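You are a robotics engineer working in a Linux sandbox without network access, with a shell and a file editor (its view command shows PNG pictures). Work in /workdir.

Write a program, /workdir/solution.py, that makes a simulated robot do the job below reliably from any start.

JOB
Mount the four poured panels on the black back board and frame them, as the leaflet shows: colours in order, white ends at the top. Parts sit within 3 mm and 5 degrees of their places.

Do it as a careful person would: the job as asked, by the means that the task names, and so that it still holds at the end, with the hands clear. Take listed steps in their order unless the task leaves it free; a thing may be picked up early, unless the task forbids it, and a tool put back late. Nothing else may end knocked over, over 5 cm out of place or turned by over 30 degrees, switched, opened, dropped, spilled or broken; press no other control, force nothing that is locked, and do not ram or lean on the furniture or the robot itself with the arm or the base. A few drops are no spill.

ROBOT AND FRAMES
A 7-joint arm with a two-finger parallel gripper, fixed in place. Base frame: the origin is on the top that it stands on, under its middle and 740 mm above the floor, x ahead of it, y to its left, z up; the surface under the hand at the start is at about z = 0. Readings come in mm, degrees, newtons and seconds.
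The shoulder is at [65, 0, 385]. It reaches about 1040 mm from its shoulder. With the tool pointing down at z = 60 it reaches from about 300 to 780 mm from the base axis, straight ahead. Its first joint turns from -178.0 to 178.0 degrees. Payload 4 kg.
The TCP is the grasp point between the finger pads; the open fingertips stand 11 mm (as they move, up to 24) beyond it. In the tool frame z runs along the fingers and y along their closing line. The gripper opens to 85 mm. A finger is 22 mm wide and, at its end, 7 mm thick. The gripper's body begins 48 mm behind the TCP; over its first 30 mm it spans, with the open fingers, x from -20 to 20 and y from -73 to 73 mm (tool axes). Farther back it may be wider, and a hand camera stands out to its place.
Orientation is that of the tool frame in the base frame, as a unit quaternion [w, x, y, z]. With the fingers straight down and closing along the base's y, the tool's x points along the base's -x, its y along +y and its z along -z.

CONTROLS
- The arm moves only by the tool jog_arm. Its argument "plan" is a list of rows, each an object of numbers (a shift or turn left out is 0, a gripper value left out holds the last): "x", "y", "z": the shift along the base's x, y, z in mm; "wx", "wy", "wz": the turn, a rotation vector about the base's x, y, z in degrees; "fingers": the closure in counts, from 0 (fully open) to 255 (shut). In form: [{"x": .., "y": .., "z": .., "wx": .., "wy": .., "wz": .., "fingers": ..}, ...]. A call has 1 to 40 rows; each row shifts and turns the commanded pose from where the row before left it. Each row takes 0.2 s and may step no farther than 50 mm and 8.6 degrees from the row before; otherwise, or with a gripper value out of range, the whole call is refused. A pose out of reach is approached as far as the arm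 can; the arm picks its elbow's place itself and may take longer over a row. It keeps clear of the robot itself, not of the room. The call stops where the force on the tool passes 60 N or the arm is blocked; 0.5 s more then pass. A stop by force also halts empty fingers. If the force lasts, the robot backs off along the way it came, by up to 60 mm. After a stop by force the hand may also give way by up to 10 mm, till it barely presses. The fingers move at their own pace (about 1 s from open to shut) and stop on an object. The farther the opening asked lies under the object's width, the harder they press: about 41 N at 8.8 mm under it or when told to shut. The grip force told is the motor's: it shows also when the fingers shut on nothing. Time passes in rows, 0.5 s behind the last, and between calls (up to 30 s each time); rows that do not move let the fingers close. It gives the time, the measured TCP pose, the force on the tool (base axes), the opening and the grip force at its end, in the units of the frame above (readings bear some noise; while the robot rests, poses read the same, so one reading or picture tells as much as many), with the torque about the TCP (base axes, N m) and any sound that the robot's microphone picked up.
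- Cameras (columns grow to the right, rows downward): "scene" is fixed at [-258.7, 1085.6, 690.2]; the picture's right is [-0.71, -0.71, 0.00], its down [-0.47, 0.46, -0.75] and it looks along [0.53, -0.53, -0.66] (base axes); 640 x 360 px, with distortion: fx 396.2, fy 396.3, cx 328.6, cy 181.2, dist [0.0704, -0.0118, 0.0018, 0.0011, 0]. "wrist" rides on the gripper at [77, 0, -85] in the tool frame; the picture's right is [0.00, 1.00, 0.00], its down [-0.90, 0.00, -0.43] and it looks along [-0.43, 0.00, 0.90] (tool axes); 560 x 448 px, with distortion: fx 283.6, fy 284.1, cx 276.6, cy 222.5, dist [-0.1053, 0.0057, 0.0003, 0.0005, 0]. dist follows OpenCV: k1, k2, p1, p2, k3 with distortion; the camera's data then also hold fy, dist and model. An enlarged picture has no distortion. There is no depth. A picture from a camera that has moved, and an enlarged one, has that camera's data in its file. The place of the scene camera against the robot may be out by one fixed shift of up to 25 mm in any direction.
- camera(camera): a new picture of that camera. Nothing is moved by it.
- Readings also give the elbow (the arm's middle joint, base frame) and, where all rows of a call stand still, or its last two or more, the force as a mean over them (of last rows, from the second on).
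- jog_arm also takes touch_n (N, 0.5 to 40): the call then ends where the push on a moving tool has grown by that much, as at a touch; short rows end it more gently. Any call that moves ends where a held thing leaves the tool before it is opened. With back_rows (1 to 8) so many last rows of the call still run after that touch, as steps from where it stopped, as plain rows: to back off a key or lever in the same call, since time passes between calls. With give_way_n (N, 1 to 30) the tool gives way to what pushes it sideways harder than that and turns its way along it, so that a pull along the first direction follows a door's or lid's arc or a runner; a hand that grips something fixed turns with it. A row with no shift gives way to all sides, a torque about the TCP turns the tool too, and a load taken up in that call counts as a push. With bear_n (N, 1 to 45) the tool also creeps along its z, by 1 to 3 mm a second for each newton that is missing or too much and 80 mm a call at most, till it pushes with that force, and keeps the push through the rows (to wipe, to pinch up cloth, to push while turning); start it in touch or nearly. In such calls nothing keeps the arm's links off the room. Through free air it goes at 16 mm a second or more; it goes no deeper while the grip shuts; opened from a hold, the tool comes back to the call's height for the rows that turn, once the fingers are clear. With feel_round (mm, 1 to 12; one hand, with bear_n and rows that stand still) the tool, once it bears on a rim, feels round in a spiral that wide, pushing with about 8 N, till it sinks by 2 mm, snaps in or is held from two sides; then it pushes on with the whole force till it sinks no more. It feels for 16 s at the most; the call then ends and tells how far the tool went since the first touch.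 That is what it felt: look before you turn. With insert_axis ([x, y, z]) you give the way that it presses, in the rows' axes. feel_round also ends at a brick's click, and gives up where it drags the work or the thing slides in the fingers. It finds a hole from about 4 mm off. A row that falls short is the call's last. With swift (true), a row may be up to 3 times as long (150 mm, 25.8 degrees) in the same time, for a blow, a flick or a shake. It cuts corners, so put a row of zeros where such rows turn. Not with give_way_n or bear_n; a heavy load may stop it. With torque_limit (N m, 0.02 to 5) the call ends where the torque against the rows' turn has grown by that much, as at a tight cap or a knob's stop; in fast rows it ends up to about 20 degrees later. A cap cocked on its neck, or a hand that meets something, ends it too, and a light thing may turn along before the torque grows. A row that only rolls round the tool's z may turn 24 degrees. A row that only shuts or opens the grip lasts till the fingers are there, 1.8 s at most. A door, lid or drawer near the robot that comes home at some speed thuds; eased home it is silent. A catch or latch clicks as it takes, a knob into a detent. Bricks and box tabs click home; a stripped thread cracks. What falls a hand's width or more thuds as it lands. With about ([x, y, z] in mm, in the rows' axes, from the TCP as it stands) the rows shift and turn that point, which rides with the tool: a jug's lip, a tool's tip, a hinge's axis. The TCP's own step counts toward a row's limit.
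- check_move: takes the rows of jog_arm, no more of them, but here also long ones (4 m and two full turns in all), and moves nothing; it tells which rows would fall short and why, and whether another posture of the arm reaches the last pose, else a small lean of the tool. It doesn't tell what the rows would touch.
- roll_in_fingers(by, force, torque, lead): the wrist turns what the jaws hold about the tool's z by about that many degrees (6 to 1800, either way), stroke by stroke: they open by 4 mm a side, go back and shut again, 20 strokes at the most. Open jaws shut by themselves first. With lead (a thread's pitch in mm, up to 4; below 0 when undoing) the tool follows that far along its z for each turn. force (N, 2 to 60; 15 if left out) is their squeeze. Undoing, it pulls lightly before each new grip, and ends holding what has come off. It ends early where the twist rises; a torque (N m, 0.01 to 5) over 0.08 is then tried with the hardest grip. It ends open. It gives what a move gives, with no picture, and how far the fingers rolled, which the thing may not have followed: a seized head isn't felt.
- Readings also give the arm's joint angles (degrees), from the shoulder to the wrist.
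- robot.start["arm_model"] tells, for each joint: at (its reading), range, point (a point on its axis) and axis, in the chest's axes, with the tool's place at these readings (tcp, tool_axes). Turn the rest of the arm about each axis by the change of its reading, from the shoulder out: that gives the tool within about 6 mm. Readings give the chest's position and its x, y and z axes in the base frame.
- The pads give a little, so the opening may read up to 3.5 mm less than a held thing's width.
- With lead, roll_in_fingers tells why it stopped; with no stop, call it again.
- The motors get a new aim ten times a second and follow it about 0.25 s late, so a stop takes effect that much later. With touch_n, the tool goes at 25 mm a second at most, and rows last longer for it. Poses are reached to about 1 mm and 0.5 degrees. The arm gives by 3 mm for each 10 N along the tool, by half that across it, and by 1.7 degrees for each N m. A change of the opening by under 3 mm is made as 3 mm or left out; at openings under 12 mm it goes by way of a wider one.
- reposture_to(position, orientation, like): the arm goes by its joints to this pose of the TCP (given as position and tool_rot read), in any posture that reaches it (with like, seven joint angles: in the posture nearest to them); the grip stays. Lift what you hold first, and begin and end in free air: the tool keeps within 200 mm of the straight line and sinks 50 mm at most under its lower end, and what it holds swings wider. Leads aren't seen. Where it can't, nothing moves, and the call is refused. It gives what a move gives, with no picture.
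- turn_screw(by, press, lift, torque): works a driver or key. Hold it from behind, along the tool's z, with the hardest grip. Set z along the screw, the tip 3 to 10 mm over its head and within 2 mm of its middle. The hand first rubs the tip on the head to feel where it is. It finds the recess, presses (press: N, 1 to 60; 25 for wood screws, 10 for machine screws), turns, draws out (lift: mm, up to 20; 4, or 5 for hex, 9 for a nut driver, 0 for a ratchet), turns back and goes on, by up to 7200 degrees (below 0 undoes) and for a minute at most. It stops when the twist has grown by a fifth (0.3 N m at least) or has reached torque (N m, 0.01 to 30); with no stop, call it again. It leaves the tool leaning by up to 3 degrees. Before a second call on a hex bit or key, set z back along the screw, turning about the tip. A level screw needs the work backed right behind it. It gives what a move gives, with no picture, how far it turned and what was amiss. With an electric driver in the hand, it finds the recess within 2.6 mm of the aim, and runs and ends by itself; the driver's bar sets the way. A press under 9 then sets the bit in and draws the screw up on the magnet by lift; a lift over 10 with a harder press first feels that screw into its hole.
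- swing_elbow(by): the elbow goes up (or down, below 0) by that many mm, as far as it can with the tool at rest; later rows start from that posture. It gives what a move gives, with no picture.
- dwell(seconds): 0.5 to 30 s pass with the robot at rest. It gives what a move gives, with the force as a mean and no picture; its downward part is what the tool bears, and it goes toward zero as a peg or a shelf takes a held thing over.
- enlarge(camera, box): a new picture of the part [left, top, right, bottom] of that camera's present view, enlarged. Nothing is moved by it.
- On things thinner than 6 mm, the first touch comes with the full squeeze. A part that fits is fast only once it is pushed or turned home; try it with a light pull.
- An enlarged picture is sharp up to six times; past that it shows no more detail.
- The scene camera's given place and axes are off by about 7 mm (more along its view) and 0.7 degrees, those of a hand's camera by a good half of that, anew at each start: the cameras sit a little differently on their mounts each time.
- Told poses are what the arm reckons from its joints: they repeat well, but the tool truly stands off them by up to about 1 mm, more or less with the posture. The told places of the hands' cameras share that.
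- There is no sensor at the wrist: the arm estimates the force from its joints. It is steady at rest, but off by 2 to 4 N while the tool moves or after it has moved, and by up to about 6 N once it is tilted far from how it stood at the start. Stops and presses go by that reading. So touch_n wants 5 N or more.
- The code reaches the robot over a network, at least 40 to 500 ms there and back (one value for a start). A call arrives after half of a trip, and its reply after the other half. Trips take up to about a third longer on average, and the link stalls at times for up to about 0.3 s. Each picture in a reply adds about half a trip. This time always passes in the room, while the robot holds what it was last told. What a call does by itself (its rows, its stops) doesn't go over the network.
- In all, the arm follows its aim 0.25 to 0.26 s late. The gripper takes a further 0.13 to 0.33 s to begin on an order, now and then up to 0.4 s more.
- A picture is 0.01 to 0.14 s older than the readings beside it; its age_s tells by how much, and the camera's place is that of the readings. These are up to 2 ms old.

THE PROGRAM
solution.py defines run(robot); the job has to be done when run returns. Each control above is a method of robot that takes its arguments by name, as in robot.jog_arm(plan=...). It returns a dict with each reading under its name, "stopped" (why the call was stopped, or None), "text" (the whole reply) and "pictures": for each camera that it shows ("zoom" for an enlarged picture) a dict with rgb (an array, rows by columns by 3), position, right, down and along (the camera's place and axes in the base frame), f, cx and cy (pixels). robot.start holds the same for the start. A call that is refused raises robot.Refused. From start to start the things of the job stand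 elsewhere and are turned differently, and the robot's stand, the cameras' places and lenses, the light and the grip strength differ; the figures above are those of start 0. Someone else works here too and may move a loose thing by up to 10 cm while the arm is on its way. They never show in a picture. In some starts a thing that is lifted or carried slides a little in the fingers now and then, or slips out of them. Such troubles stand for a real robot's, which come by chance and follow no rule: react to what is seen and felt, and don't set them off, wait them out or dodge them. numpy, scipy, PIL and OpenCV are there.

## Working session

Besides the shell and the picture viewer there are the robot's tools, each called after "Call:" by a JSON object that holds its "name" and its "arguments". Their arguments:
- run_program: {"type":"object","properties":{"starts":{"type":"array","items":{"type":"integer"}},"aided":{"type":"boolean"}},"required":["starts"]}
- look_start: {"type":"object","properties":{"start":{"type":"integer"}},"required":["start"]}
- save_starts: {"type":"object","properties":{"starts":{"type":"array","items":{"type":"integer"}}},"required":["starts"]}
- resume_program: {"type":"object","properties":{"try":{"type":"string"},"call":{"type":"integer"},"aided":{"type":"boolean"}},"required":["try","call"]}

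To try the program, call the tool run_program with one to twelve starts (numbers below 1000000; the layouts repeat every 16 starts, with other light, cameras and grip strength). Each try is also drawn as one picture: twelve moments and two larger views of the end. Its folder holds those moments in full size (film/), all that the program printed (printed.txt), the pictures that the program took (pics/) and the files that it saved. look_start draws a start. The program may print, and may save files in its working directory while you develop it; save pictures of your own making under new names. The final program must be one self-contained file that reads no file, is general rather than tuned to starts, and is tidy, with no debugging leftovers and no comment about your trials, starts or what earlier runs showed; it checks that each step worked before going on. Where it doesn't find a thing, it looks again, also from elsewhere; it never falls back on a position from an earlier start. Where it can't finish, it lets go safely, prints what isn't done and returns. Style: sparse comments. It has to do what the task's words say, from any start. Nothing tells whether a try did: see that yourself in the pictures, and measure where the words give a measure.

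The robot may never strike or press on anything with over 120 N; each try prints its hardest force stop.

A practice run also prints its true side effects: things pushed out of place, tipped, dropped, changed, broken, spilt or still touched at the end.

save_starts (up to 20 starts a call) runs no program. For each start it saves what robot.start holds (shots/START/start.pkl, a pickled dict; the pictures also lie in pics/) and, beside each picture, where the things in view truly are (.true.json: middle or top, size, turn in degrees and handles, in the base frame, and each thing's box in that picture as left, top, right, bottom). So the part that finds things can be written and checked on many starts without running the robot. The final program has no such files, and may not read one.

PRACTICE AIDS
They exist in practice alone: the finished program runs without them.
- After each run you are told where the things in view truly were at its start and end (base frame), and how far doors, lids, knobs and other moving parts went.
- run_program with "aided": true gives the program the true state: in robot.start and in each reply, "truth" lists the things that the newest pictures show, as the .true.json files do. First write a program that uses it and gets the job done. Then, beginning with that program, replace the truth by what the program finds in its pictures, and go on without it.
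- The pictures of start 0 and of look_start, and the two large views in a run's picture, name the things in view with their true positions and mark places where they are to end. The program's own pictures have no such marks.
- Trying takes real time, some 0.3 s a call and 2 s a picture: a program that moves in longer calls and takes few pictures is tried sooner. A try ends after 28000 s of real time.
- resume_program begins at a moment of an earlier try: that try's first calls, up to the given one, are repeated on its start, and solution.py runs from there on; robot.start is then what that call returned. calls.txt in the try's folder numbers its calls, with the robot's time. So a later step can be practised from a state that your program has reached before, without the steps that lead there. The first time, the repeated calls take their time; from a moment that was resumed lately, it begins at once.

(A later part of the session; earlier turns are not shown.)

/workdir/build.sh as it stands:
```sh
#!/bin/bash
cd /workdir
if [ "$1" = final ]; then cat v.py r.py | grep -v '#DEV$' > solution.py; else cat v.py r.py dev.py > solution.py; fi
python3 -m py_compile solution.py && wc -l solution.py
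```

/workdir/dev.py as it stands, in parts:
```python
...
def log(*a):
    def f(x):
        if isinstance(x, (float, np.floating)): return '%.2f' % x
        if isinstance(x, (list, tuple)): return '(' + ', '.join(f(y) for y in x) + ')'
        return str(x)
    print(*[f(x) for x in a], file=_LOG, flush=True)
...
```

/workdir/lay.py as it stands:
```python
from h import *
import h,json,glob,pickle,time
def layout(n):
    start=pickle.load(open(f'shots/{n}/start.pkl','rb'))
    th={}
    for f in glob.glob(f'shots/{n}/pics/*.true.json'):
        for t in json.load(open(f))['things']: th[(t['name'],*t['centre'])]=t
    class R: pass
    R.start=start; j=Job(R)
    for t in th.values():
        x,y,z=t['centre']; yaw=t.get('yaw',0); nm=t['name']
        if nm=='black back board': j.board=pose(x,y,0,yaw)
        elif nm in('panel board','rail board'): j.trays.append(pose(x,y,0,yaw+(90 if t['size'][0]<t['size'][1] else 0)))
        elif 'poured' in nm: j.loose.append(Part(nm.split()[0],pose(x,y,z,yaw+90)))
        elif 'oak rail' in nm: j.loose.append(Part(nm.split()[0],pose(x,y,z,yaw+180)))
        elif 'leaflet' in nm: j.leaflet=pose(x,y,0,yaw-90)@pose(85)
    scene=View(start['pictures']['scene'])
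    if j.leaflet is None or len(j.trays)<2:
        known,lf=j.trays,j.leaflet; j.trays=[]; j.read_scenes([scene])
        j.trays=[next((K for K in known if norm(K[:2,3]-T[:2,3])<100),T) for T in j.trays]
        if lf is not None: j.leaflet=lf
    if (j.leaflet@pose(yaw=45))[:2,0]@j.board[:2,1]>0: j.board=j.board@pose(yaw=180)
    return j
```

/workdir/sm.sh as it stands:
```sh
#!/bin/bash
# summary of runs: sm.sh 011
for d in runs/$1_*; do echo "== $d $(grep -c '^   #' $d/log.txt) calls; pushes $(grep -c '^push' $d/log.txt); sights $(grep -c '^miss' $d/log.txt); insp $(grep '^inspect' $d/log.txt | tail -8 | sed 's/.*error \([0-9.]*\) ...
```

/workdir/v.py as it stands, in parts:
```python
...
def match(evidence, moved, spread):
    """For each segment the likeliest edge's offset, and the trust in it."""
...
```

Call:
{"name": "resume_program", "arguments": {"try": "030_start301", "call": 71}}

```text
start 301: the program ran to its end; ended at 253 s after 89 calls; force stops 0; side effects: none; picture: runs/033_start301/film.png
truly, at the start (base frame, mm): black back board middle [309.0, 471.0, 10.0], turned -83.0 degrees; long oak rail middle [675.0, 504.0, 20.0], turned 100.0 degrees; long oak rail middle [557.0, 512.0, 20.0], turned -91.0 degrees; short oak rail middle [611.0, 511.0, 20.0], turned 89.0 degrees; short oak rail middle [503.0, 513.0, 20.0], turned -91.0 degrees; teal poured panel middle [-50.0, 401.0, 17.0], turned -3.0 degrees; purple poured panel middle [124.0, 626.0, 17.0], turned 170.0 degrees; pink poured panel middle [6.0, 616.0, 17.0], turned -154.0 degrees; gold poured panel middle [97.0, 421.0, 17.0], turned -176.0 degrees; picture leaflet middle [431.0, 172.0, 133.0], turned -173.0 degrees; rail board middle [584.0, 512.0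, 5.0], turned 179.0 degrees
truly, at the end (base frame, mm): black back board middle [309.0, 472.0, 10.0], turned -83.0 degrees; long oak rail middle [675.0, 504.0, 20.0], turned 100.0 degrees; long oak rail middle [557.0, 512.0, 20.0], turned -91.0 degrees; short oak rail middle [611.0, 511.0, 20.0], turned 89.0 degrees; short oak rail middle [503.0, 513.0, 20.0], turned -91.0 degrees; teal poured panel middle [298.0, 556.0, 19.0], turned -83.0 degrees; purple poured panel middle [306.0, 500.0, 19.0], turned -83.0 degrees; pink poured panel middle [6.0, 616.0, 17.0], turned -154.0 degrees; gold poured panel middle [97.0, 421.0, 17.0], turned -176.0 degrees; picture leaflet middle [431.0, 172.0, 133.0], turned -173.0 degrees; rail board middle [584.0, 512.0, 5.0], turned 179.0 degrees; panel board middle [41.0, 497.0, 5.0], turned -176.0 degrees
truly, parts that move: gold bottle lid turns from 0 (shut) to 150 (open) degrees: 0 at the start, 0 to 0 on the way, 0 at the end
Not mounted: pink panel, gold panel, long rail, long rail, short rail, short rail
```

```bash
cd /workdir; grep -v '^travel\|^stock\|camera\|enlarge\|^   #\|^hover\|^fit_board' runs/033_start301/log.txt | cut -c1-170; python3 mkres.py 030_start65 4 5
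```

```text
locate_board (([257.28 452.28], 171, 0.33))
trays ([528.11 536.59], [  6.36 520.32])
tray [582.95 512.57] 0.83
tray [ 39.61 497.83] 0.84
===== purple
find purple grade 0.77 [303.37 503.95  26.7 ] yaw 6.4 slope 22.5
refind purple grade 0.80 [303.46 504.26  27.7 ] yaw 6.4 slope 22.0
grasp bring nearer (0.00, 14.92, -10.00, 12.00, -30.00, 6.00) opening 85 cost 82 slack 95 roll -87 margin 95
push plan cost 42 [384.91 511.54  47.52] [-45.71  -5.15  -0.  ] roll -51 slope 180
find purple grade 0.73 [262.03 506.65  24.43] yaw 6.4 slope 18.4
refind purple grade 0.75 [262.31 506.91  25.68] yaw 6.6 slope 17.7
grasp bring nearer (0.00, -44.75, 0.00, 4.00, 0.00, 2.50) opening 57.70 cost 23 slack 105 roll -69 margin 105
at grasp [ 0.85 -0.17 -0.76  0.12 -0.03 -0.44]
hold 0.83 steady 0.83 sunk 0.81  [-0.02  0.44  0.13 -0.02  0.01 -0.44]
spot cost 17 [113.09 583.86  17.  ] 94.50 bend 35 roll 11 wrist [117.59 538.22 342.87]
hold 0.87 steady 0.78 sunk 0.41 kept 0.79  [ 0. -0.  0. -0. -0. -0.]
find purple grade 0.84 [112.4  586.06  16.31] yaw 94.2 slope 0.0
grasp mount (0.00, 0.00, 0.00, 0.00, 0.00, 3.00) opening 56.50 cost 3 slack 113 roll 9 margin 113
at grasp [ 0.31 -0.02  0.06 -0.1   0.13 -0.16]
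hold 0.89 steady 0.89 sunk 0.73  [-0.36  1.    0.26  0.02  0.11 -0.42]
hold 0.98 steady 0.92 sunk 0.86 kept 0.90  [-0.  0.  0. -0.  0.  0.]
hold 1.00 steady 0.93 sunk 0.86 kept 0.92  [0. 0. 0. 0. 0. 0.]
miss [-0.02 -0.55  0.01 -0.02 -0.57 -0.21]
hold 1.00 steady 0.93 sunk 0.93 kept 0.92  [ 0.  0.  0. -0. -0. -0.]
miss [-0.52  0.69 -0.15 -0.52  0.67 -0.36]
hold 1.00 steady 0.94 sunk 0.93 kept 0.92  [0. 0. 0. 0. 0. 0.]
miss [ 0.5   0.16 -0.11  0.5   0.15  0.22]
hold 1.00 steady 0.94 sunk 0.86 kept 0.92  [ 0.  0.  0.  0.  0. -0.]
miss [-0.37 -0.38  0.59 -0.37 -0.35  0.35]
hold 0.99 steady 0.93 sunk 0.93 kept 0.91  [ 0.  0.  0. -0. -0. -0.]
miss [-0.29 -0.38 -0.19 -0.29 -0.38 -0.45]
push 6 height 0.7
inspect purple [ 0.19  0.15  0.58 -0.42  0.05  0.11] error 0.6 (0.82, 0.82, 0.81, 0.81) colour 0.79
cpu 67.12
```

Call:
{"name": "resume_program", "arguments": {"try": "030_start65", "call": 280}}

```text
start 65: the program ran to its end; ended at 637 s after 47 calls; force stops 0; side effects: none; picture: runs/034_start65/film.png
truly, at the start (base frame, mm): black back board middle [305.0, 527.0, 10.0], turned 178.0 degrees; long oak rail middle [680.0, 517.0, 20.0], turned -90.0 degrees; long oak rail middle [551.0, 489.0, 20.0], turned 89.0 degrees; short oak rail middle [625.0, 501.0, 20.0], turned 87.0 degrees; short oak rail middle [501.0, 530.0, 20.0], turned 88.0 degrees; teal poured panel middle [-55.0, 443.0, 17.0], turned 98.0 degrees; purple poured panel middle [88.0, 672.0, 14.0], turned -86.0 degrees; pink poured panel middle [-64.0, 577.0, 17.0], turned -8.0 degrees; gold poured panel middle [79.0, 398.0, 17.0], turned 15.0 degrees; picture leaflet middle [405.0, 185.0, 133.0], turned -178.0 degrees
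truly, at the end (base frame, mm): black back board middle [306.0, 527.0, 10.0], turned 178.0 degrees; long oak rail middle [303.0, 440.0, 22.0], turned -2.0 degrees; long oak rail middle [551.0, 489.0, 20.0], turned 89.0 degrees; short oak rail middle [625.0, 501.0, 20.0], turned 87.0 degrees; short oak rail middle [501.0, 530.0, 20.0], turned 88.0 degrees; teal poured panel middle [390.0, 524.0, 19.0], turned 178.0 degrees; purple poured panel middle [334.0, 526.0, 19.0], turned 178.0 degrees; pink poured panel middle [278.0, 528.0, 19.0], turned 178.0 degrees; gold poured panel middle [222.0, 530.0, 19.0], turned 178.0 degrees; picture leaflet middle [405.0, 185.0, 133.0], turned -178.0 degrees; panel board middle [29.0, 501.0, 5.0], turned 179.0 degrees; rail board middle [599.0, 518.0, 5.0], turned 180.0 degrees
Not mounted: long rail, short rail, short rail
```

```bash
cd /workdir; grep -v '^stock\|camera\|enlarge\|^hover\|^fit_board\|^miss\|^hold' runs/034_start65/log.txt | cut -c1-150 | head -40; python3 lay.py 2>/dev/null | head -20; grep -l 'grasp bring' runs/02[12]*/log.txt | while read f; do echo $f; grep 'grasp bring' $f | cut -c1-120; done
```

```text
   #1 jog 5  t 527.40 [67.9, 462.3, 380.3] F [-0.1, 0.6, -1.4] w 84.80 0.00 J [49, 56, -98, 81, -122, -101, 131] Ez 623  
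   #2 rep 0 {'position': [68.552966171692, 500.02512056950246, 384.8], 'orientation': [4.3670850174800974e-17, 0.7131991069622087, 0.7009615066665986,
travel (0.00, 0.00, (0, 1), 0, 0)
   #3 jog 11  t 545.00 [389.1, 307.8, 289.2] F [-2.7, 1.1, -2.3] w 84.80 0.20 J [52, 25, 14, 96, -6, 58, 6] Ez 762  
locate_board ()
trays ([ 30.63 482.06], [590.63 502.06])
travel (0.00, 0.00, (0, 1), 0, 0)
   #6 jog 8  t 549.60 [563.2, 477.2, 301.8] F [-3.0, -1.1, -0.7] w 85.20 0.10 J [46, 56, 12, 34, -10, 84, 3] Ez 614  
tray [599.65 518.3 ] 0.84
travel (0.00, 0.00, (0, 1), 0, 0)
   #8 jog 15  t 558.00 [30.2, 469.8, 304.1] F [-0.3, 1.0, -0.2] w 84.80 0.00 J [93, 27, 0, 90, 0, 62, 0] Ez 759  
tray [ 29.17 501.91] 0.84
===== long
travel (0.00, 0.00, (0, 1), 0, 0)
   #10 jog 3  t 564.20 [69.5, 462.8, 270.7] F [-3.4, 1.1, -0.9] w 84.80 0.00 J [89, 28, 0, 94, 0, 56, 0] Ez 754  
find long grade 0.59 [ 67.39 485.4   17.86] yaw 120.0 slope 5.7
travel (0.00, 0.00, (0, 1), 0, 0)
   #13 jog 6  t 573.90 [212.9, 534.4, 198.0] F [-3.5, -0.2, 0.0] w 84.80 0.10 J [69, 44, -7, 79, 6, 55, 41] Ez 683  
travel (0.00, 0.00, (0, 1), 0, 0)
   #16 jog 9  t 578.80 [-47.4, 382.8, 199.9] F [-2.3, 1.8, -0.9] w 85.20 0.00 J [95, 29, -13, 112, 10, 39, 4] Ez 752  
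refind long grade 0.61 [ 69.57 482.04  20.52] yaw 119.3 slope 0.2
holes ()
holes (-0.00, -0.00, -0.00)
grasp mount (0.00, 47.00, 5.00, 0.00, 0.00, 3.00) opening 30.80 cost 15 slack 205 roll 29 margin 195
travel (0.00, 0.00, (0, 1), 0, 0)
   #20 jog 6  t 589.60 [48.4, 521.6, 122.3] F [-0.7, 0.8, -0.7] w 84.80 0.00 J [81, 47, -13, 95, 13, 34, 18] Ez 672  
   #21 jog 1  t 591.90 [47.9, 521.3, 122.6] F [-0.6, 0.9, -0.7] w 31.20 0.10 J [81, 47, -13, 95, 13, 34, 18] Ez 673  
   #23 jog 4  t 594.80 [47.0, 521.1, 62.7] F [-1.6, -0.9, 2.4] w 31.20 0.10 J [82, 53, -12, 96, 14, 27, 17] Ez 635  
   #25 jog 6 {'touch_n': 8} t 597.80 [46.3, 521.3, 37.9] F [-1.6, -0.6, 1.9] w 31.20 0.00 J [83, 56, -10, 95, 15, 25, 16] Ez 618  
at grasp [ 0.38 -0.56  0.24  0.08 -0.16 -0.43]
   #27 jog 1  t 600.40 [46.4, 521.4, 38.1] F [-1.5, -0.4, 2.0] w 16.00 35.30 J [83, 56, -10, 95, 15, 25, 16] Ez 618  
   #28 jog 8  t 603.10 [46.9, 521.3, 106.4] F [-2.2, 5.4, -1.3] w 16.00 36.00 J [82, 48, -12, 95, 12, 32, 19] Ez 663  
travel (0.00, 0.00, (0, 1), 0, 0)
   #30 jog 10  t 606.90 [255.9, 419.5, 105.4] F [-2.4, 1.1, -1.0] w 16.00 35.10 J [41, 51, -33, 100, 33, 40, 87] Ez 648  
   #32 jog 2  t 609.10 [257.8, 441.3, 105.8] F [-2.3, 0.7, -0.7] w 16.00 36.20 J [42, 53, -33, 96, 33, 42, 87] Ez 639  
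   #33 jog 12 {'touch_n': 8} t 612.70 [257.8, 441.2, 53.5] F [-3.4, 0.4, 0.7] w 16.00 35.70 J [44, 58, -30, 96, 36, 37, 85] Ez 608  
   #35 jog 2  t 615.00 [258.5, 441.6, 56.0] F [-2.0, 0.3, 0.2] w 16.00 35.90 J [44, 58, -30, 95, 36, 38, 86] Ez 606  
   #37 jog 2  t 617.10 [258.1, 441.4, 55.9] F [-3.4, 0.5, -0.6] w 16.00 35.40 J [44, 58, -30, 95, 36, 38, 86] Ez 606  
   #39 jog 15 {'touch_n': 6} t 621.60 [257.9, 441.5, 40.2] F [-1.6, 1.6, 1.1] w 16.00 35.80 J [44, 60, -29, 95, 37, 35, 85] Ez 598 stopped in row 14: 
push 6 height 0.9
runs/021_start48/log.txt
grasp bring nearer (0.00, 0.00, 20.00, -10.00, 0.00, 5.75) opening 33.80 cost 31 slack 5 roll 69 margin 5
runs/021_start49/log.txt
grasp bring nearer (0.00, 0.00, 0.00, 12.00, 0.00, 6.00) opening 60.10 cost 27 slack 11 roll -85 margin 11
grasp bring nearer (0.00, 0.00, 40.00, 0.00, 0.00, 2.50) opening 30.80 cost 23 slack 5 roll 64 margin 5
runs/021_start51/log.txt
grasp bring nearer (0.00, 0.00, 40.00, 0.00, -30.00, 2.50) opening 83.50 cost 67 slack 12 roll 46 margin 12
runs/021_start52/log.txt
grasp bring nearer (180.00, 0.00, 30.00, 4.00, 20.00, 4.25) opening 75.70 cost 58 slack 5 roll -73 margin 5
runs/021_start53/log.txt
grasp bring nearer (180.00, 0.00, 30.00, 0.00, -10.00, 2.50) opening 65.50 cost 34 slack 12 roll 73 margin 12
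grasp bring nearer (180.00, 0.00, 40.00, 0.00, 10.00, 2.50) opening 65.50 cost 44 slack 0 roll -75 margin 0
runs/022_start56/log.txt
grasp bring nearer (0.00, 0.00, 40.00, 0.00, 0.00, 2.50) opening 30.80 cost 23 slack 16 roll 65 margin 16
runs/022_start57/log.txt
grasp bring nearer (0.00, 0.00, 30.00, 0.00, 0.00, 2.50) opening 30.80 cost 21 slack 2 roll 63 margin 2
runs/022_start58/log.txt
grasp bring nearer (180.00, 0.00, 30.00, 0.00, 0.00, 2.50) opening 56.50 cost 16 slack 14 roll -21 margin 14
runs/022_start59/log.txt
grasp bring nearer (0.00, 0.00, 40.00, 0.00, 10.00, 2.50) opening 65.50 cost 41 slack 2 roll -56 margin 2
runs/022_start60/log.txt
grasp bring nearer (180.00, 0.00, 40.00, 0.00, 0.00, 2.50) opening 56.50 cost 23 slack 7 roll -51 margin 7
runs/022_start61/log.txt
grasp bring nearer (180.00, 0.00, 20.00, -10.00, 0.00, 5.75) opening 33.80 cost 31 slack 5 roll 69 margin 5
runs/022_start63/log.txt
grasp bring nearer (180.00, 0.00, 30.00, 0.00, 10.00, 2.50) opening 65.50 cost 33 slack 11 roll -67 margin 11
```

```bash
cd /workdir; ./build.sh
```

```text
1708 solution.py
```

Call:
{"name": "run_program", "arguments": {"starts": [96,97,99,100,101,104,105,109]}}

```text
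start 96: the program ran to its end; ended at 390 s after 293 calls; force stops 0; side effects: none; picture: runs/035_start96/film.png
truly, at the start (base frame, mm): black back board middle [287.0, 504.0, 10.0], turned -82.0 degrees; long oak rail middle [664.0, 516.0, 20.0], turned -79.0 degrees; long oak rail middle [558.0, 495.0, 20.0], turned -79.0 degrees; short oak rail middle [611.0, 506.0, 20.0], turned 101.0 degrees; short oak rail middle [482.0, 507.0, 20.0], turned -61.0 degrees; teal poured panel middle [-25.0, 420.0, 17.0], turned 0.0 degrees; purple poured panel middle [89.0, 650.0, 17.0], turned 69.0 degrees; pink poured panel middle [-69.0, 635.0, 17.0], turned 131.0 degrees; gold poured panel middle [54.0, 427.0, 17.0], turned 10.0 degrees; panel board middle [25.0, 500.0, 5.0], turned 180.0 degrees; picture leaflet middle [406.0, 177.0, 133.0], turned 172.0 degrees
truly, at the end (base frame, mm): black back board middle [287.0, 505.0, 10.0], turned -82.0 degrees; long oak rail middle [201.0, 493.0, 22.0], turned -82.0 degrees; long oak rail middle [373.0, 518.0, 22.0], turned 98.0 degrees; short oak rail middle [304.0, 380.0, 22.0], turned 8.0 degrees; short oak rail middle [269.0, 631.0, 22.0], turned -172.0 degrees; teal poured panel middle [275.0, 588.0, 19.0], turned -82.0 degrees; purple poured panel middle [283.0, 533.0, 19.0], turned -82.0 degrees; pink poured panel middle [291.0, 478.0, 19.0], turned -82.0 degrees; gold poured panel middle [298.0, 422.0, 19.0], turned -82.0 degrees; picture leaflet middle [406.0, 177.0, 133.0], turned 172.0 degrees; rail board middle [584.0, 500.0, 5.0], turned -169.0 degrees; panel board middle [25.0, 500.0, 5.0], turned 180.0 degrees
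truly, parts that move: medium pump slides from 0 (shut) to 18 (open) mm: -0 at the start, -0 to -0 on the way, -0 at the end; gold bottle lid turns from 0 (shut) to 150 (open) degrees: 0 at the start, 0 to 0 on the way, 0 at the end; berry bottle lid turns from 0 (shut) to 150 (open) degrees: 0 at the start, 0 to 0 on the way, 0 at the end; violet bottle lid turns from 0 (shut) to 150 (open) degrees: 0 at the start, 0 to 0 on the way, 0 at the end
All four panels are mounted and framed.

start 97: the program ran to its end; ended at 464 s after 330 calls; force stops 0; side effects: none; picture: runs/035_start97/film.png
truly, at the start (base frame, mm): black back board middle [305.0, 527.0, 10.0], turned 178.0 degrees; long oak rail middle [680.0, 517.0, 20.0], turned -90.0 degrees; long oak rail middle [551.0, 489.0, 20.0], turned 89.0 degrees; short oak rail middle [625.0, 501.0, 20.0], turned 87.0 degrees; short oak rail middle [501.0, 530.0, 20.0], turned 88.0 degrees; teal poured panel middle [-55.0, 443.0, 17.0], turned 98.0 degrees; purple poured panel middle [88.0, 672.0, 14.0], turned -86.0 degrees; pink poured panel middle [-64.0, 577.0, 17.0], turned -8.0 degrees; gold poured panel middle [79.0, 398.0, 17.0], turned 15.0 degrees; picture leaflet middle [405.0, 185.0, 133.0], turned -178.0 degrees
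truly, at the end (base frame, mm): black back board middle [307.0, 527.0, 10.0], turned 178.0 degrees; long oak rail middle [310.0, 614.0, 22.0], turned 178.0 degrees; long oak rail middle [304.0, 440.0, 22.0], turned -2.0 degrees; short oak rail middle [180.0, 531.0, 22.0], turned -92.0 degrees; short oak rail middle [434.0, 523.0, 22.0], turned 88.0 degrees; teal poured panel middle [391.0, 524.0, 19.0], turned 178.0 degrees; purple poured panel middle [335.0, 526.0, 19.0], turned 178.0 degrees; pink poured panel middle [279.0, 528.0, 19.0], turned 178.0 degrees; gold poured panel middle [223.0, 529.0, 19.0], turned 178.0 degrees; panel board middle [29.0, 502.0, 5.0], turned 180.0 degrees; picture leaflet middle [405.0, 185.0, 133.0], turned -178.0 degrees; rail board middle [599.0, 517.0, 5.0], turned 180.0 degrees
truly, parts that move: medium pump slides from 0 (shut) to 18 (open) mm: -0 at the start, -0 to -0 on the way, -0 at the end; gold bottle lid turns from 0 (shut) to 150 (open) degrees: 0 at the start, 0 to 0 on the way, 0 at the end; berry bottle lid turns from 0 (shut) to 150 (open) degrees: 0 at the start, 0 to 0 on the way, 0 at the end
All four panels are mounted and framed.

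start 99: the program ran to its end; ended at 455 s after 338 calls; force stops 0; side effects: none; picture: runs/035_start99/film.png
truly, at the start (base frame, mm): black back board middle [405.0, 350.0, 10.0], turned 166.0 degrees; long oak rail middle [398.0, -15.0, 20.0], turned 177.0 degrees; long oak rail middle [383.0, 86.0, 20.0], turned 178.0 degrees; short oak rail middle [381.0, 32.0, 20.0], turned -2.0 degrees; short oak rail middle [389.0, 161.0, 20.0], turned 159.0 degrees; teal poured panel middle [320.0, 675.0, 17.0], turned -90.0 degrees; purple poured panel middle [480.0, 575.0, 17.0], turned 90.0 degrees; pink poured panel middle [520.0, 711.0, 17.0], turned 32.0 degrees; gold poured panel middle [320.0, 575.0, 17.0], turned 90.0 degrees; rail board middle [382.0, 59.0, 5.0], turned 88.0 degrees
truly, at the end (base frame, mm): black back board middle [406.0, 350.0, 10.0], turned 166.0 degrees; long oak rail middle [428.0, 434.0, 22.0], turned 166.0 degrees; long oak rail middle [385.0, 266.0, 22.0], turned -14.0 degrees; short oak rail middle [530.0, 319.0, 22.0], turned 76.0 degrees; short oak rail middle [284.0, 381.0, 22.0], turned -104.0 degrees; teal poured panel middle [488.0, 329.0, 19.0], turned 166.0 degrees; purple poured panel middle [434.0, 343.0, 19.0], turned 166.0 degrees; pink poured panel middle [380.0, 357.0, 19.0], turned 166.0 degrees; gold poured panel middle [325.0, 370.0, 19.0], turned 166.0 degrees; picture leaflet middle [96.0, 370.0, 133.0], turned 90.0 degrees; rail board middle [382.0, 59.0, 5.0], turned 88.0 degrees; panel board middle [400.0, 625.0, 5.0], turned 90.0 degrees
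truly, parts that move: gold bottle lid turns from 0 (shut) to 150 (open) degrees: 0 at the start, 0 to 0 on the way, 0 at the end; berry bottle lid turns from 0 (shut) to 150 (open) degrees: 0 at the start, 0 to 0 on the way, 0 at the end; violet bottle lid turns from 0 (shut) to 150 (open) degrees: 0 at the start, 0 to 0 on the way, 0 at the end; teal bottle lid turns from 0 (shut) to 150 (open) degrees: 0 at the start, 0 to 0 on the way, 0 at the end
All four panels are mounted and framed.

start 100: the program ran to its end; ended at 372 s after 309 calls; force stops 0; side effects: none; picture: runs/035_start100/film.png
truly, at the start (base frame, mm): black back board middle [503.0, 280.0, 10.0], turned -95.0 degrees; long oak rail middle [500.0, -76.0, 20.0], turned 180.0 degrees; long oak rail middle [500.0, 32.0, 20.0], turned 180.0 degrees; short oak rail middle [500.0, -22.0, 20.0], turned 0.0 degrees; short oak rail middle [502.0, 94.0, 20.0], turned -4.0 degrees; teal poured panel middle [424.0, 657.0, 17.0], turned -9.0 degrees; purple poured panel middle [574.0, 513.0, 17.0], turned 86.0 degrees; pink poured panel middle [543.0, 611.0, 17.0], turned 61.0 degrees; gold poured panel middle [409.0, 504.0, 17.0], turned -119.0 degrees; picture leaflet middle [195.0, 328.0, 133.0], turned 97.0 degrees; rail board middle [500.0, 5.0, 5.0], turned 90.0 degrees; panel board middle [498.0, 568.0, 5.0], turned 86.0 degrees
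truly, at the end (base frame, mm): black back board middle [502.0, 279.0, 10.0], turned -95.0 degrees; long oak rail middle [589.0, 271.0, 22.0], turned 85.0 degrees; long oak rail middle [415.0, 287.0, 22.0], turned -95.0 degrees; short oak rail middle [490.0, 153.0, 22.0], turned -5.0 degrees; short oak rail middle [514.0, 405.0, 22.0], turned 175.0 degrees; teal poured panel middle [494.0, 195.0, 19.0], turned 85.0 degrees; purple poured panel middle [499.0, 251.0, 19.0], turned 85.0 degrees; pink poured panel middle [505.0, 306.0, 19.0], turned 85.0 degrees; gold poured panel middle [509.0, 362.0, 19.0], turned 85.0 degrees; picture leaflet middle [195.0, 328.0, 133.0], turned 97.0 degrees; panel board middle [498.0, 568.0, 5.0], turned 86.0 degrees; rail board middle [500.0, 5.0, 5.0], turned 90.0 degrees
truly, parts that move: gold bottle lid turns from 0 (shut) to 150 (open) degrees: 0 at the start, 0 to 0 on the way, 0 at the end; berry bottle lid turns from 0 (shut) to 150 (open) degrees: 0 at the start, 0 to 0 on the way, 0 at the end
All four panels are mounted and framed.

start 101: the program ran to its end; ended at 620 s after 410 calls; force stops 0; side effects: none; picture: runs/035_start101/film.png
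truly, at the start (base frame, mm): black back board middle [474.0, 213.0, 10.0], turned -2.0 degrees; long oak rail middle [500.0, -126.0, 20.0], turned 180.0 degrees; long oak rail middle [500.0, -18.0, 20.0], turned 180.0 degrees; short oak rail middle [500.0, -72.0, 20.0], turned 0.0 degrees; short oak rail middle [500.0, 58.0, 20.0], turned 9.0 degrees; teal poured panel middle [411.0, 567.0, 17.0], turned -85.0 degrees; purple poured panel middle [651.0, 464.0, 17.0], turned -161.0 degrees; pink poured panel middle [556.0, 596.0, 17.0], turned 70.0 degrees; gold poured panel middle [411.0, 405.0, 17.0], turned -32.0 degrees; picture leaflet middle [196.0, 311.0, 133.0], turned 93.0 degrees; panel board middle [495.0, 524.0, 5.0], turned 95.0 degrees; rail board middle [500.0, -45.0, 5.0], turned 90.0 degrees
truly, at the end (base frame, mm): black back board middle [475.0, 213.0, 10.0], turned -2.0 degrees; long oak rail middle [478.0, 300.0, 22.0], turned 178.0 degrees; long oak rail middle [472.0, 126.0, 22.0], turned -2.0 degrees; short oak rail middle [348.0, 217.0, 22.0], turned -92.0 degrees; short oak rail middle [602.0, 208.0, 22.0], turned 88.0 degrees; teal poured panel middle [559.0, 210.0, 19.0], turned 178.0 degrees; purple poured panel middle [503.0, 212.0, 19.0], turned 178.0 degrees; pink poured panel middle [447.0, 214.0, 19.0], turned 178.0 degrees; gold poured panel middle [391.0, 216.0, 19.0], turned 178.0 degrees; picture leaflet middle [196.0, 311.0, 133.0], turned 93.0 degrees; rail board middle [500.0, -45.0, 5.0], turned 90.0 degrees; panel board middle [495.0, 524.0, 5.0], turned 95.0 degrees
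truly, parts that move: violet bottle lid turns from 0 (shut) to 150 (open) degrees: 0 at the start, 0 to 0 on the way, 0 at the end
All four panels are mounted and framed.

start 104: the program ran to its end; ended at 416 s after 312 calls; force stops 0; side effects: none; picture: runs/035_start104/film.png
truly, at the start (base frame, mm): black back board middle [311.0, 447.0, 10.0], turned -175.0 degrees; long oak rail middle [676.0, 500.0, 20.0], turned -90.0 degrees; long oak rail middle [568.0, 500.0, 20.0], turned -90.0 degrees; short oak rail middle [622.0, 500.0, 20.0], turned 90.0 degrees; short oak rail middle [496.0, 494.0, 20.0], turned -90.0 degrees; teal poured panel middle [-23.0, 419.0, 17.0], turned 2.0 degrees; purple poured panel middle [112.0, 636.0, 17.0], turned 66.0 degrees; pink poured panel middle [-44.0, 563.0, 17.0], turned 108.0 degrees; gold poured panel middle [47.0, 420.0, 17.0], turned 5.0 degrees; picture leaflet middle [402.0, 199.0, 133.0], turned 174.0 degrees; rail board middle [595.0, 500.0, 5.0], turned -180.0 degrees
truly, at the end (base frame, mm): black back board middle [312.0, 447.0, 10.0], turned -175.0 degrees; long oak rail middle [305.0, 534.0, 22.0], turned -175.0 degrees; long oak rail middle [319.0, 360.0, 22.0], turned 5.0 degrees; short oak rail middle [186.0, 436.0, 22.0], turned -85.0 degrees; short oak rail middle [439.0, 457.0, 22.0], turned 95.0 degrees; teal poured panel middle [395.0, 453.0, 19.0], turned -175.0 degrees; purple poured panel middle [340.0, 449.0, 19.0], turned -176.0 degrees; pink poured panel middle [284.0, 444.0, 19.0], turned -175.0 degrees; gold poured panel middle [229.0, 440.0, 19.0], turned -175.0 degrees; picture leaflet middle [402.0, 199.0, 133.0], turned 174.0 degrees; panel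 board middle [24.0, 501.0, 5.0], turned -178.0 degrees; rail board middle [595.0, 500.0, 5.0], turned 180.0 degrees
truly, parts that move: medium pump slides from 0 (shut) to 18 (open) mm: -0 at the start, -0 to -0 on the way, -0 at the end; gold bottle lid turns from 0 (shut) to 150 (open) degrees: 0 at the start, 0 to 0 on the way, 0 at the end; berry bottle lid turns from 0 (shut) to 150 (open) degrees: 0 at the start, 0 to 0 on the way, 0 at the end
All four panels are mounted and framed.

start 105: the program ran to its end; ended at 400 s after 299 calls; force stops 0; side effects: none; picture: runs/035_start105/film.png
truly, at the start (base frame, mm): black back board middle [303.0, 450.0, 10.0], turned -177.0 degrees; long oak rail middle [674.0, 491.0, 20.0], turned -89.0 degrees; long oak rail middle [566.0, 490.0, 20.0], turned -89.0 degrees; short oak rail middle [620.0, 491.0, 20.0], turned 91.0 degrees; short oak rail middle [487.0, 457.0, 20.0], turned -100.0 degrees; teal poured panel middle [-2.0, 423.0, 17.0], turned 15.0 degrees; purple poured panel middle [129.0, 639.0, 17.0], turned 103.0 degrees; pink poured panel middle [-59.0, 618.0, 17.0], turned 89.0 degrees; gold poured panel middle [75.0, 420.0, 17.0], turned 180.0 degrees; panel board middle [25.0, 500.0, 5.0], turned 180.0 degrees; clean stir stick middle [-211.0, 246.0, 99.0], turned 80.0 degrees; clean stir stick middle [-243.0, 273.0, 99.0], turned -159.0 degrees; stick pot middle [-235.0, 250.0, 65.0], turned -90.0 degrees; clean stir stick middle [-251.0, 231.0, 99.0], turned -42.0 degrees
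truly, at the end (base frame, mm): black back board middle [304.0, 450.0, 10.0], turned -177.0 degrees; long oak rail middle [299.0, 538.0, 22.0], turned -177.0 degrees; long oak rail middle [308.0, 364.0, 22.0], turned 3.0 degrees; short oak rail middle [177.0, 443.0, 22.0], turned -86.0 degrees; short oak rail middle [430.0, 458.0, 22.0], turned 93.0 degrees; teal poured panel middle [387.0, 455.0, 19.0], turned -177.0 degrees; purple poured panel middle [332.0, 452.0, 19.0], turned -177.0 degrees; pink poured panel middle [276.0, 449.0, 19.0], turned -176.0 degrees; gold poured panel middle [220.0, 445.0, 19.0], turned -177.0 degrees; picture leaflet middle [388.0, 176.0, 133.0], turned 172.0 degrees; panel board middle [25.0, 500.0, 5.0], turned 180.0 degrees; rail board middle [593.0, 490.0, 5.0], turned -179.0 degrees
truly, parts that move: medium pump slides from 0 (shut) to 18 (open) mm: -0 at the start, -0 to -0 on the way, -0 at the end; gold bottle lid turns from 0 (shut) to 150 (open) degrees: 0 at the start, 0 to 0 on the way, 0 at the end; berry bottle lid turns from 0 (shut) to 150 (open) degrees: 0 at the start, 0 to 0 on the way, 0 at the end
All four panels are mounted and framed.

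start 109: the program ran to its end; ended at 441 s after 328 calls; force stops 0; side effects: none; picture: runs/035_start109/film.png
truly, at the start (base frame, mm): black back board middle [309.0, 471.0, 10.0], turned -83.0 degrees; long oak rail middle [675.0, 504.0, 20.0], turned 100.0 degrees; long oak rail middle [557.0, 512.0, 20.0], turned -91.0 degrees; short oak rail middle [611.0, 511.0, 20.0], turned 89.0 degrees; short oak rail middle [503.0, 513.0, 20.0], turned -91.0 degrees; teal poured panel middle [-50.0, 401.0, 17.0], turned -3.0 degrees; purple poured panel middle [124.0, 626.0, 17.0], turned 170.0 degrees; pink poured panel middle [6.0, 616.0, 17.0], turned -154.0 degrees; gold poured panel middle [97.0, 421.0, 17.0], turned -176.0 degrees; panel board middle [41.0, 497.0, 5.0], turned -176.0 degrees; clean stir stick middle [-211.0, 246.0, 99.0], turned 80.0 degrees; clean stir stick middle [-243.0, 273.0, 99.0], turned -159.0 degrees; clean stir stick middle [-251.0, 231.0, 99.0], turned -42.0 degrees; stick pot middle [-235.0, 250.0, 65.0], turned -90.0 degrees
truly, at the end (base frame, mm): black back board middle [308.0, 471.0, 10.0], turned -83.0 degrees; long oak rail middle [222.0, 461.0, 22.0], turned -83.0 degrees; long oak rail middle [395.0, 482.0, 22.0], turned 97.0 degrees; short oak rail middle [323.0, 346.0, 22.0], turned 7.0 degrees; short oak rail middle [293.0, 598.0, 22.0], turned -173.0 degrees; teal poured panel middle [298.0, 555.0, 19.0], turned -83.0 degrees; purple poured panel middle [305.0, 499.0, 19.0], turned -84.0 degrees; pink poured panel middle [311.0, 444.0, 19.0], turned -83.0 degrees; gold poured panel middle [318.0, 388.0, 19.0], turned -83.0 degrees; picture leaflet middle [431.0, 172.0, 133.0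], turned -173.0 degrees; rail board middle [584.0, 512.0, 5.0], turned 179.0 degrees; panel board middle [41.0, 497.0, 5.0], turned -176.0 degrees
truly, parts that move: medium pump slides from 0 (shut) to 18 (open) mm: -0 at the start, -0 to -0 on the way, -0 at the end; gold bottle lid turns from 0 (shut) to 150 (open) degrees: 0 at the start, 0 to 0 on the way, 0 at the end
All four panels are mounted and framed.
```

```bash
cd /workdir; ./sm.sh 035; grep -c ' rep ' runs/035_*/log.txt; ls runs/035_start96
```

```text
== runs/035_start100 309 calls; pushes 8; sights 29; insp 1.3 0.5 0.7 0.5 3.2 1.4 1.6 1.6 
== runs/035_start101 410 calls; pushes 16; sights 34; insp 0.6 0.7 0.8 0.9 2.0 2.0 2.0 2.3 
   purple: TROUBLE the part has been moved
   long: push 6 height 9.1
   short: push 6 height 9.4
   short: push 9 height 9.1
   short: push 6 height 9.3
   short: push 9 height 9.0
   short: push 6 height 9.6
   short: push 9 height 9.5
== runs/035_start104 312 calls; pushes 8; sights 27; insp 1.4 0.5 0.7 1.0 1.7 1.4 1.4 1.8 
== runs/035_start105 299 calls; pushes 9; sights 21; insp 1.5 0.7 0.9 1.0 1.5 1.8 1.3 0.9 
   gold: push 6 height 7.9
   gold: push 9 height 7.5
== runs/035_start109 328 calls; pushes 9; sights 29; insp 0.5 1.6 0.5 0.8 2.0 2.9 1.9 2.2 
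   gold: TROUBLE the part has been moved
== runs/035_start96 293 calls; pushes 13; sights 20; insp 0.4 0.8 0.6 0.5 1.5 2.6 1.5 1.5 
   short: push 6 height 8.8
   short: push 9 height 8.7
   short: push 6 height 9.3
   short: push 9 height 9.2
   short: push 6 height 8.3
== runs/035_start97 330 calls; pushes 9; sights 26; insp 1.7 0.3 1.1 1.4 1.9 2.3 1.6 2.1 
   long: push 6 height 8.1
== runs/035_start99 338 calls; pushes 14; sights 40; insp 1.5 0.7 0.6 1.6 2.0 2.5 1.6 1.4 
   purple: push 6 height 8.6
   purple: push 9 height 8.4
   purple: push 6 height 8.6
   purple: push 9 height 8.3
   short: push 6 height 10.0
   short: push 9 height 9.7
runs/035_start100/log.txt:0
runs/035_start101/log.txt:0
runs/035_start104/log.txt:0
runs/035_start105/log.txt:0
runs/035_start109/log.txt:0
runs/035_start96/log.txt:0
runs/035_start97/log.txt:0
runs/035_start99/log.txt:0
calls.txt
film
film.png
log.txt
pics
printed.txt
rec.pkl
solution.py
```

```bash
cd /workdir; cat > t.py <<'E'
import glob,re,collections
st=collections.defaultdict(list)
for d in sorted(glob.glob('runs/02[1-9]*/log.txt')+glob.glob('runs/03*/log.txt')):
    kind=None; n=0; g=''
    for l in open(d):
        if l.startswith('====='): kind=l.split()[1]
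        if l.startswith('grasp'): n=0; g=re.sub(r'\.00','',l[12:l.index('opening')])
        m=re.match(r'push (\d) height (\S+)',l)
        if m:
            if m[1]=='6': n+=1
            if float(m[2])<7.5 and n>0:
                st['panel' if kind not in('long','short') else kind].append((n,d[5:17],g)); n=-99
for k,v in st.items():
    print(k,sorted(collections.Counter(x[0] for x in v).items()))
    for x in v:
        if x[0]>2: print('   ',x)
E
python3 t.py
```

```text
panel [(1, 152), (2, 2), (3, 1)]
    (3, '035_start99/', '(180, 0, 5, 0, 0, 3) ')
long [(1, 73)]
short [(1, 60), (2, 6), (3, 1), (4, 1)]
    (4, '035_start101', '(180, 0, 0, 0, 0, 3) ')
    (3, '035_start96/', '(0, 24, -15, 0, 0, 3) ')
```

```bash
cd /workdir; for s in 101 96; do awk '/^===== short/{p=1} p' runs/035_start$s/log.txt | grep '^=====\|^grasp\|^miss\|^push\|^inspect s\|^hold\|touch_n' | cut -c1-110 | grep -v 'kept.*\[[-0. ]*\]$' | head -48; echo; done
```

```text
===== short
grasp mount (180.00, 0.00, 0.00, 0.00, 0.00, 3.00) opening 30.80 cost 3 slack 171 roll 2 margin 162
   #268 jog 6 {'touch_n': 8} t 424.90 [501.9, 56.1, 37.2] F [0.5, -0.4, -1.8] w 31.30 0.20 J [15, 52, 12, 107,
hold 0.58 steady 0.58 sunk 0.54  [-0.32  1.07  0.04 -0.    0.01 -0.07]
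   #276 jog 5 {'touch_n': 8} t 436.10 [603.6, 209.5, 54.4] F [0.2, 0.5, -2.3] w 16.00 36.50 J [20, 60, 0, 75, 
miss [-2.04  0.52  1.   -1.7   0.5   0.69]
miss [ 0.52 -0.47  0.97 -0.02 -0.45  0.66]
miss [-0.68 -0.06 -0.36 -0.32 -0.08  0.16]
miss [ 0.37 -0.29  0.3   0.72 -0.31  0.  ]
miss [-0.18  0.14 -0.71 -0.68  0.16 -1.02]
   #287 jog 15 {'touch_n': 6} t 448.20 [601.7, 210.0, 39.4] F [-0.5, -0.2, -2.0] w 16.00 36.80 J [20, 61, -1, 
push 6 height 0.4
inspect short [-3.15  1.96 -9.05 -0.81  0.1  -0.07] error 9.8 (0.67, 0.66, 0.66, 0.67) colour 0.98
===== short
grasp mount (180.00, 0.00, 0.00, 0.00, 0.00, 3.00) opening 30.80 cost 6 slack 173 roll 9 margin 162
   #304 jog 6 {'touch_n': 8} t 473.40 [501.7, -73.7, 37.4] F [-0.4, -1.0, -1.1] w 30.90 0.10 J [-1, 52, 11, 10
hold 0.60 steady 0.60 sunk 0.60  [-0.05  0.68 -0.1  -0.   -0.01  0.11]
   #312 jog 5 {'touch_n': 8} t 485.40 [346.0, 215.1, 53.3] F [0.7, 0.0, -3.0] w 16.00 37.00 J [58, 50, 29, 124
miss [ 1.96 -0.17  1.43  1.48 -0.15  1.98]
miss [ 0.4  -0.03  0.07  0.73 -0.04  0.19]
miss [ 0.19 -0.25  0.3  -0.32 -0.22  0.  ]
   #318 jog 15 {'touch_n': 6} t 491.60 [348.0, 214.8, 47.5] F [-0.6, 0.6, -0.8] w 16.00 36.60 J [57, 50, 28, 1
push 6 height 9.4
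   #319 jog 10 {'touch_n': 9} t 493.20 [347.8, 214.5, 47.2] F [-0.6, 0.8, -0.4] w 16.00 36.50 J [57, 50, 28, 1
push 9 height 9.1
miss [ 0.29 -0.22  0.74 -0.25 -0.2   0.43]
   #322 jog 15 {'touch_n': 6} t 497.60 [348.2, 214.3, 47.5] F [0.5, 0.1, -1.1] w 16.00 37.10 J [57, 50, 28, 12
push 6 height 9.3
   #323 jog 10 {'touch_n': 9} t 499.20 [348.1, 214.6, 47.2] F [0.7, -1.9, -1.9] w 16.00 37.00 J [57, 50, 28, 1
push 9 height 9.0
miss [ 0.3   1.23  0.18 -0.15  1.25 -0.14]
miss [-0.48  0.64  0.14 -0.06  0.62  0.63]
miss [ 0.51 -0.42 -0.46  0.3  -0.41 -0.59]
miss [-0.42  0.12 -0.27 -0.23  0.11 -0.39]
   #332 jog 16 {'touch_n': 6} t 508.40 [348.7, 215.4, 47.6] F [0.6, 1.2, -0.2] w 16.00 36.90 J [57, 50, 28, 12
push 6 height 9.6
   #333 jog 11 {'touch_n': 9} t 510.00 [348.6, 215.3, 47.5] F [2.0, 1.6, -1.8] w 16.00 36.50 J [57, 50, 28, 12
push 9 height 9.5
miss [-0.51 -1.91  0.53 -0.6  -1.91  0.42]
miss [ 0.23 -0.36 -0.33  0.12 -0.36 -0.47]
   #338 jog 16 {'touch_n': 6} t 517.20 [347.6, 214.1, 39.2] F [0.6, 0.2, 0.5] w 16.00 36.90 J [56, 51, 26, 124
push 6 height 1.5
inspect short [-0.21  0.54 -0.93  1.38  0.07 -0.19] error 1.3 (0.80, 0.81, 0.78, 0.79) colour 0.98
inspect short [0.09 0.12 3.13 0.48 2.24 0.15] error 5.1 (0.84, 0.88, 0.83, 0.89) colour 0.98
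inspect short [ 1.78  0.49 -1.09  0.97 -0.12 -0.19] error 2.3 (0.77, 0.77, 0.79, 0.79) colour 0.97
===== short
grasp mount (180.00, 0.00, 0.00, 0.00, 0.00, 3.00) opening 30.80 cost 3 slack 121 roll 67 margin 121
   #365 jog 6 {'touch_n': 8} t 559.10 [604.3, 209.9, 44.3] F [0.9, 0.5, 4.5] w 31.30 0.80 J [18, 61, -5, 75, 7

===== short
grasp mount (0.00, 0.00, 0.00, 0.00, 0.00, 3.00) opening 30.80 cost 3 slack 44 roll 69 margin 44
   #228 jog 7 {'touch_n': 8} t 307.80 [482.2, 506.0, 37.2] F [-1.1, -0.5, 2.8] w 30.80 0.20 J [48, 71, -4, 53,
hold 0.77 steady 0.77 sunk 0.77  [ 0.19  0.41 -0.22 -0.    0.02  0.12]
   #236 jog 5 {'touch_n': 8} t 317.20 [268.2, 633.4, 53.9] F [0.2, -0.3, 1.5] w 16.00 26.80 J [78, 71, 19, 51,
miss [-0.56 -2.62  1.19 -0.52 -2.88  1.01]
miss [ 0.21 -0.44  0.03  0.12  0.2  -0.15]
   #240 jog 15 {'touch_n': 6} t 321.80 [267.9, 631.0, 39.2] F [-0.4, -0.6, 2.2] w 16.00 26.80 J [78, 72, 18, 5
push 6 height 0.8
inspect short [-0.36  0.23 -0.65 -0.13 -0.16 -0.23] error 1.0 (0.86, 0.86, 0.86, 0.86) colour 0.98
===== short
grasp mount (0.00, 24.00, -15.00, 0.00, 0.00, 3.00) opening 30.80 cost 29 slack 5 roll -113 margin 5
   #257 jog 6 {'touch_n': 8} t 345.40 [617.3, 476.4, 39.5] F [-1.1, -1.0, 1.8] w 30.80 0.10 J [40, 78, 19, 37,
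hold 0.79 steady 0.79 sunk 0.79  [-0.04  0.32 -0.18 -0.03 -0.02  0.04]
   #265 jog 5 {'touch_n': 8} t 358.70 [275.3, 373.7, 55.7] F [-1.8, -0.3, 2.5] w 16.00 26.80 J [74, 48, 7, 118
miss [-0.25  2.02  0.74 -0.25  2.05  0.93]
miss [-0.32 -0.36 -0.21 -0.31 -0.41  0.03]
miss [-0.17 -0.44  0.79 -0.17 -0.47  0.14]
   #271 jog 15 {'touch_n': 6} t 363.30 [275.3, 375.7, 49.2] F [-1.2, -2.3, 2.5] w 16.00 26.80 J [74, 49, 7, 11
push 6 height 8.8
   #272 jog 10 {'touch_n': 9} t 364.80 [275.2, 375.5, 49.1] F [-1.0, -2.2, 2.0] w 16.00 26.80 J [74, 50, 7, 11
push 9 height 8.7
miss [-0.12  0.08 -0.05 -0.08 -0.15 -0.33]
   #275 jog 15 {'touch_n': 6} t 368.10 [275.3, 376.1, 49.6] F [-1.2, -2.6, 2.0] w 16.00 26.30 J [74, 49, 7, 11
push 6 height 9.3
   #276 jog 10 {'touch_n': 9} t 369.60 [275.2, 375.9, 49.5] F [-1.7, -2.6, 1.9] w 16.00 26.70 J [74, 49, 7, 11
push 9 height 9.2
miss [-1.32 -0.22  0.29 -1.29 -0.42  0.  ]
miss [-0.4   0.3   0.53 -0.37  0.09  0.25]
   #281 jog 15 {'touch_n': 6} t 374.20 [274.1, 375.4, 48.7] F [-1.3, -0.7, 0.9] w 16.00 27.10 J [74, 50, 7, 11
push 6 height 8.3
   #282 jog 10 {'touch_n': 9} t 376.70 [273.9, 375.4, 41.2] F [-1.1, -1.0, 3.4] w 16.00 26.60 J [75, 51, 9, 11
push 9 height 0.8
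inspect short [ 0.29  0.36 -1.03  0.73 -0.19 -0.03] error 1.4 (0.90, 0.89, 0.88, 0.88) colour 0.96
inspect short [-0.52  0.51 -1.14  0.52  0.01 -0.26] error 1.5 (0.88, 0.88, 0.88, 0.88) colour 0.95
inspect short [-0.5   0.4  -1.25  0.1  -0.13  0.  ] error 1.5 (0.78, 0.78, 0.78, 0.78) colour 0.93
```

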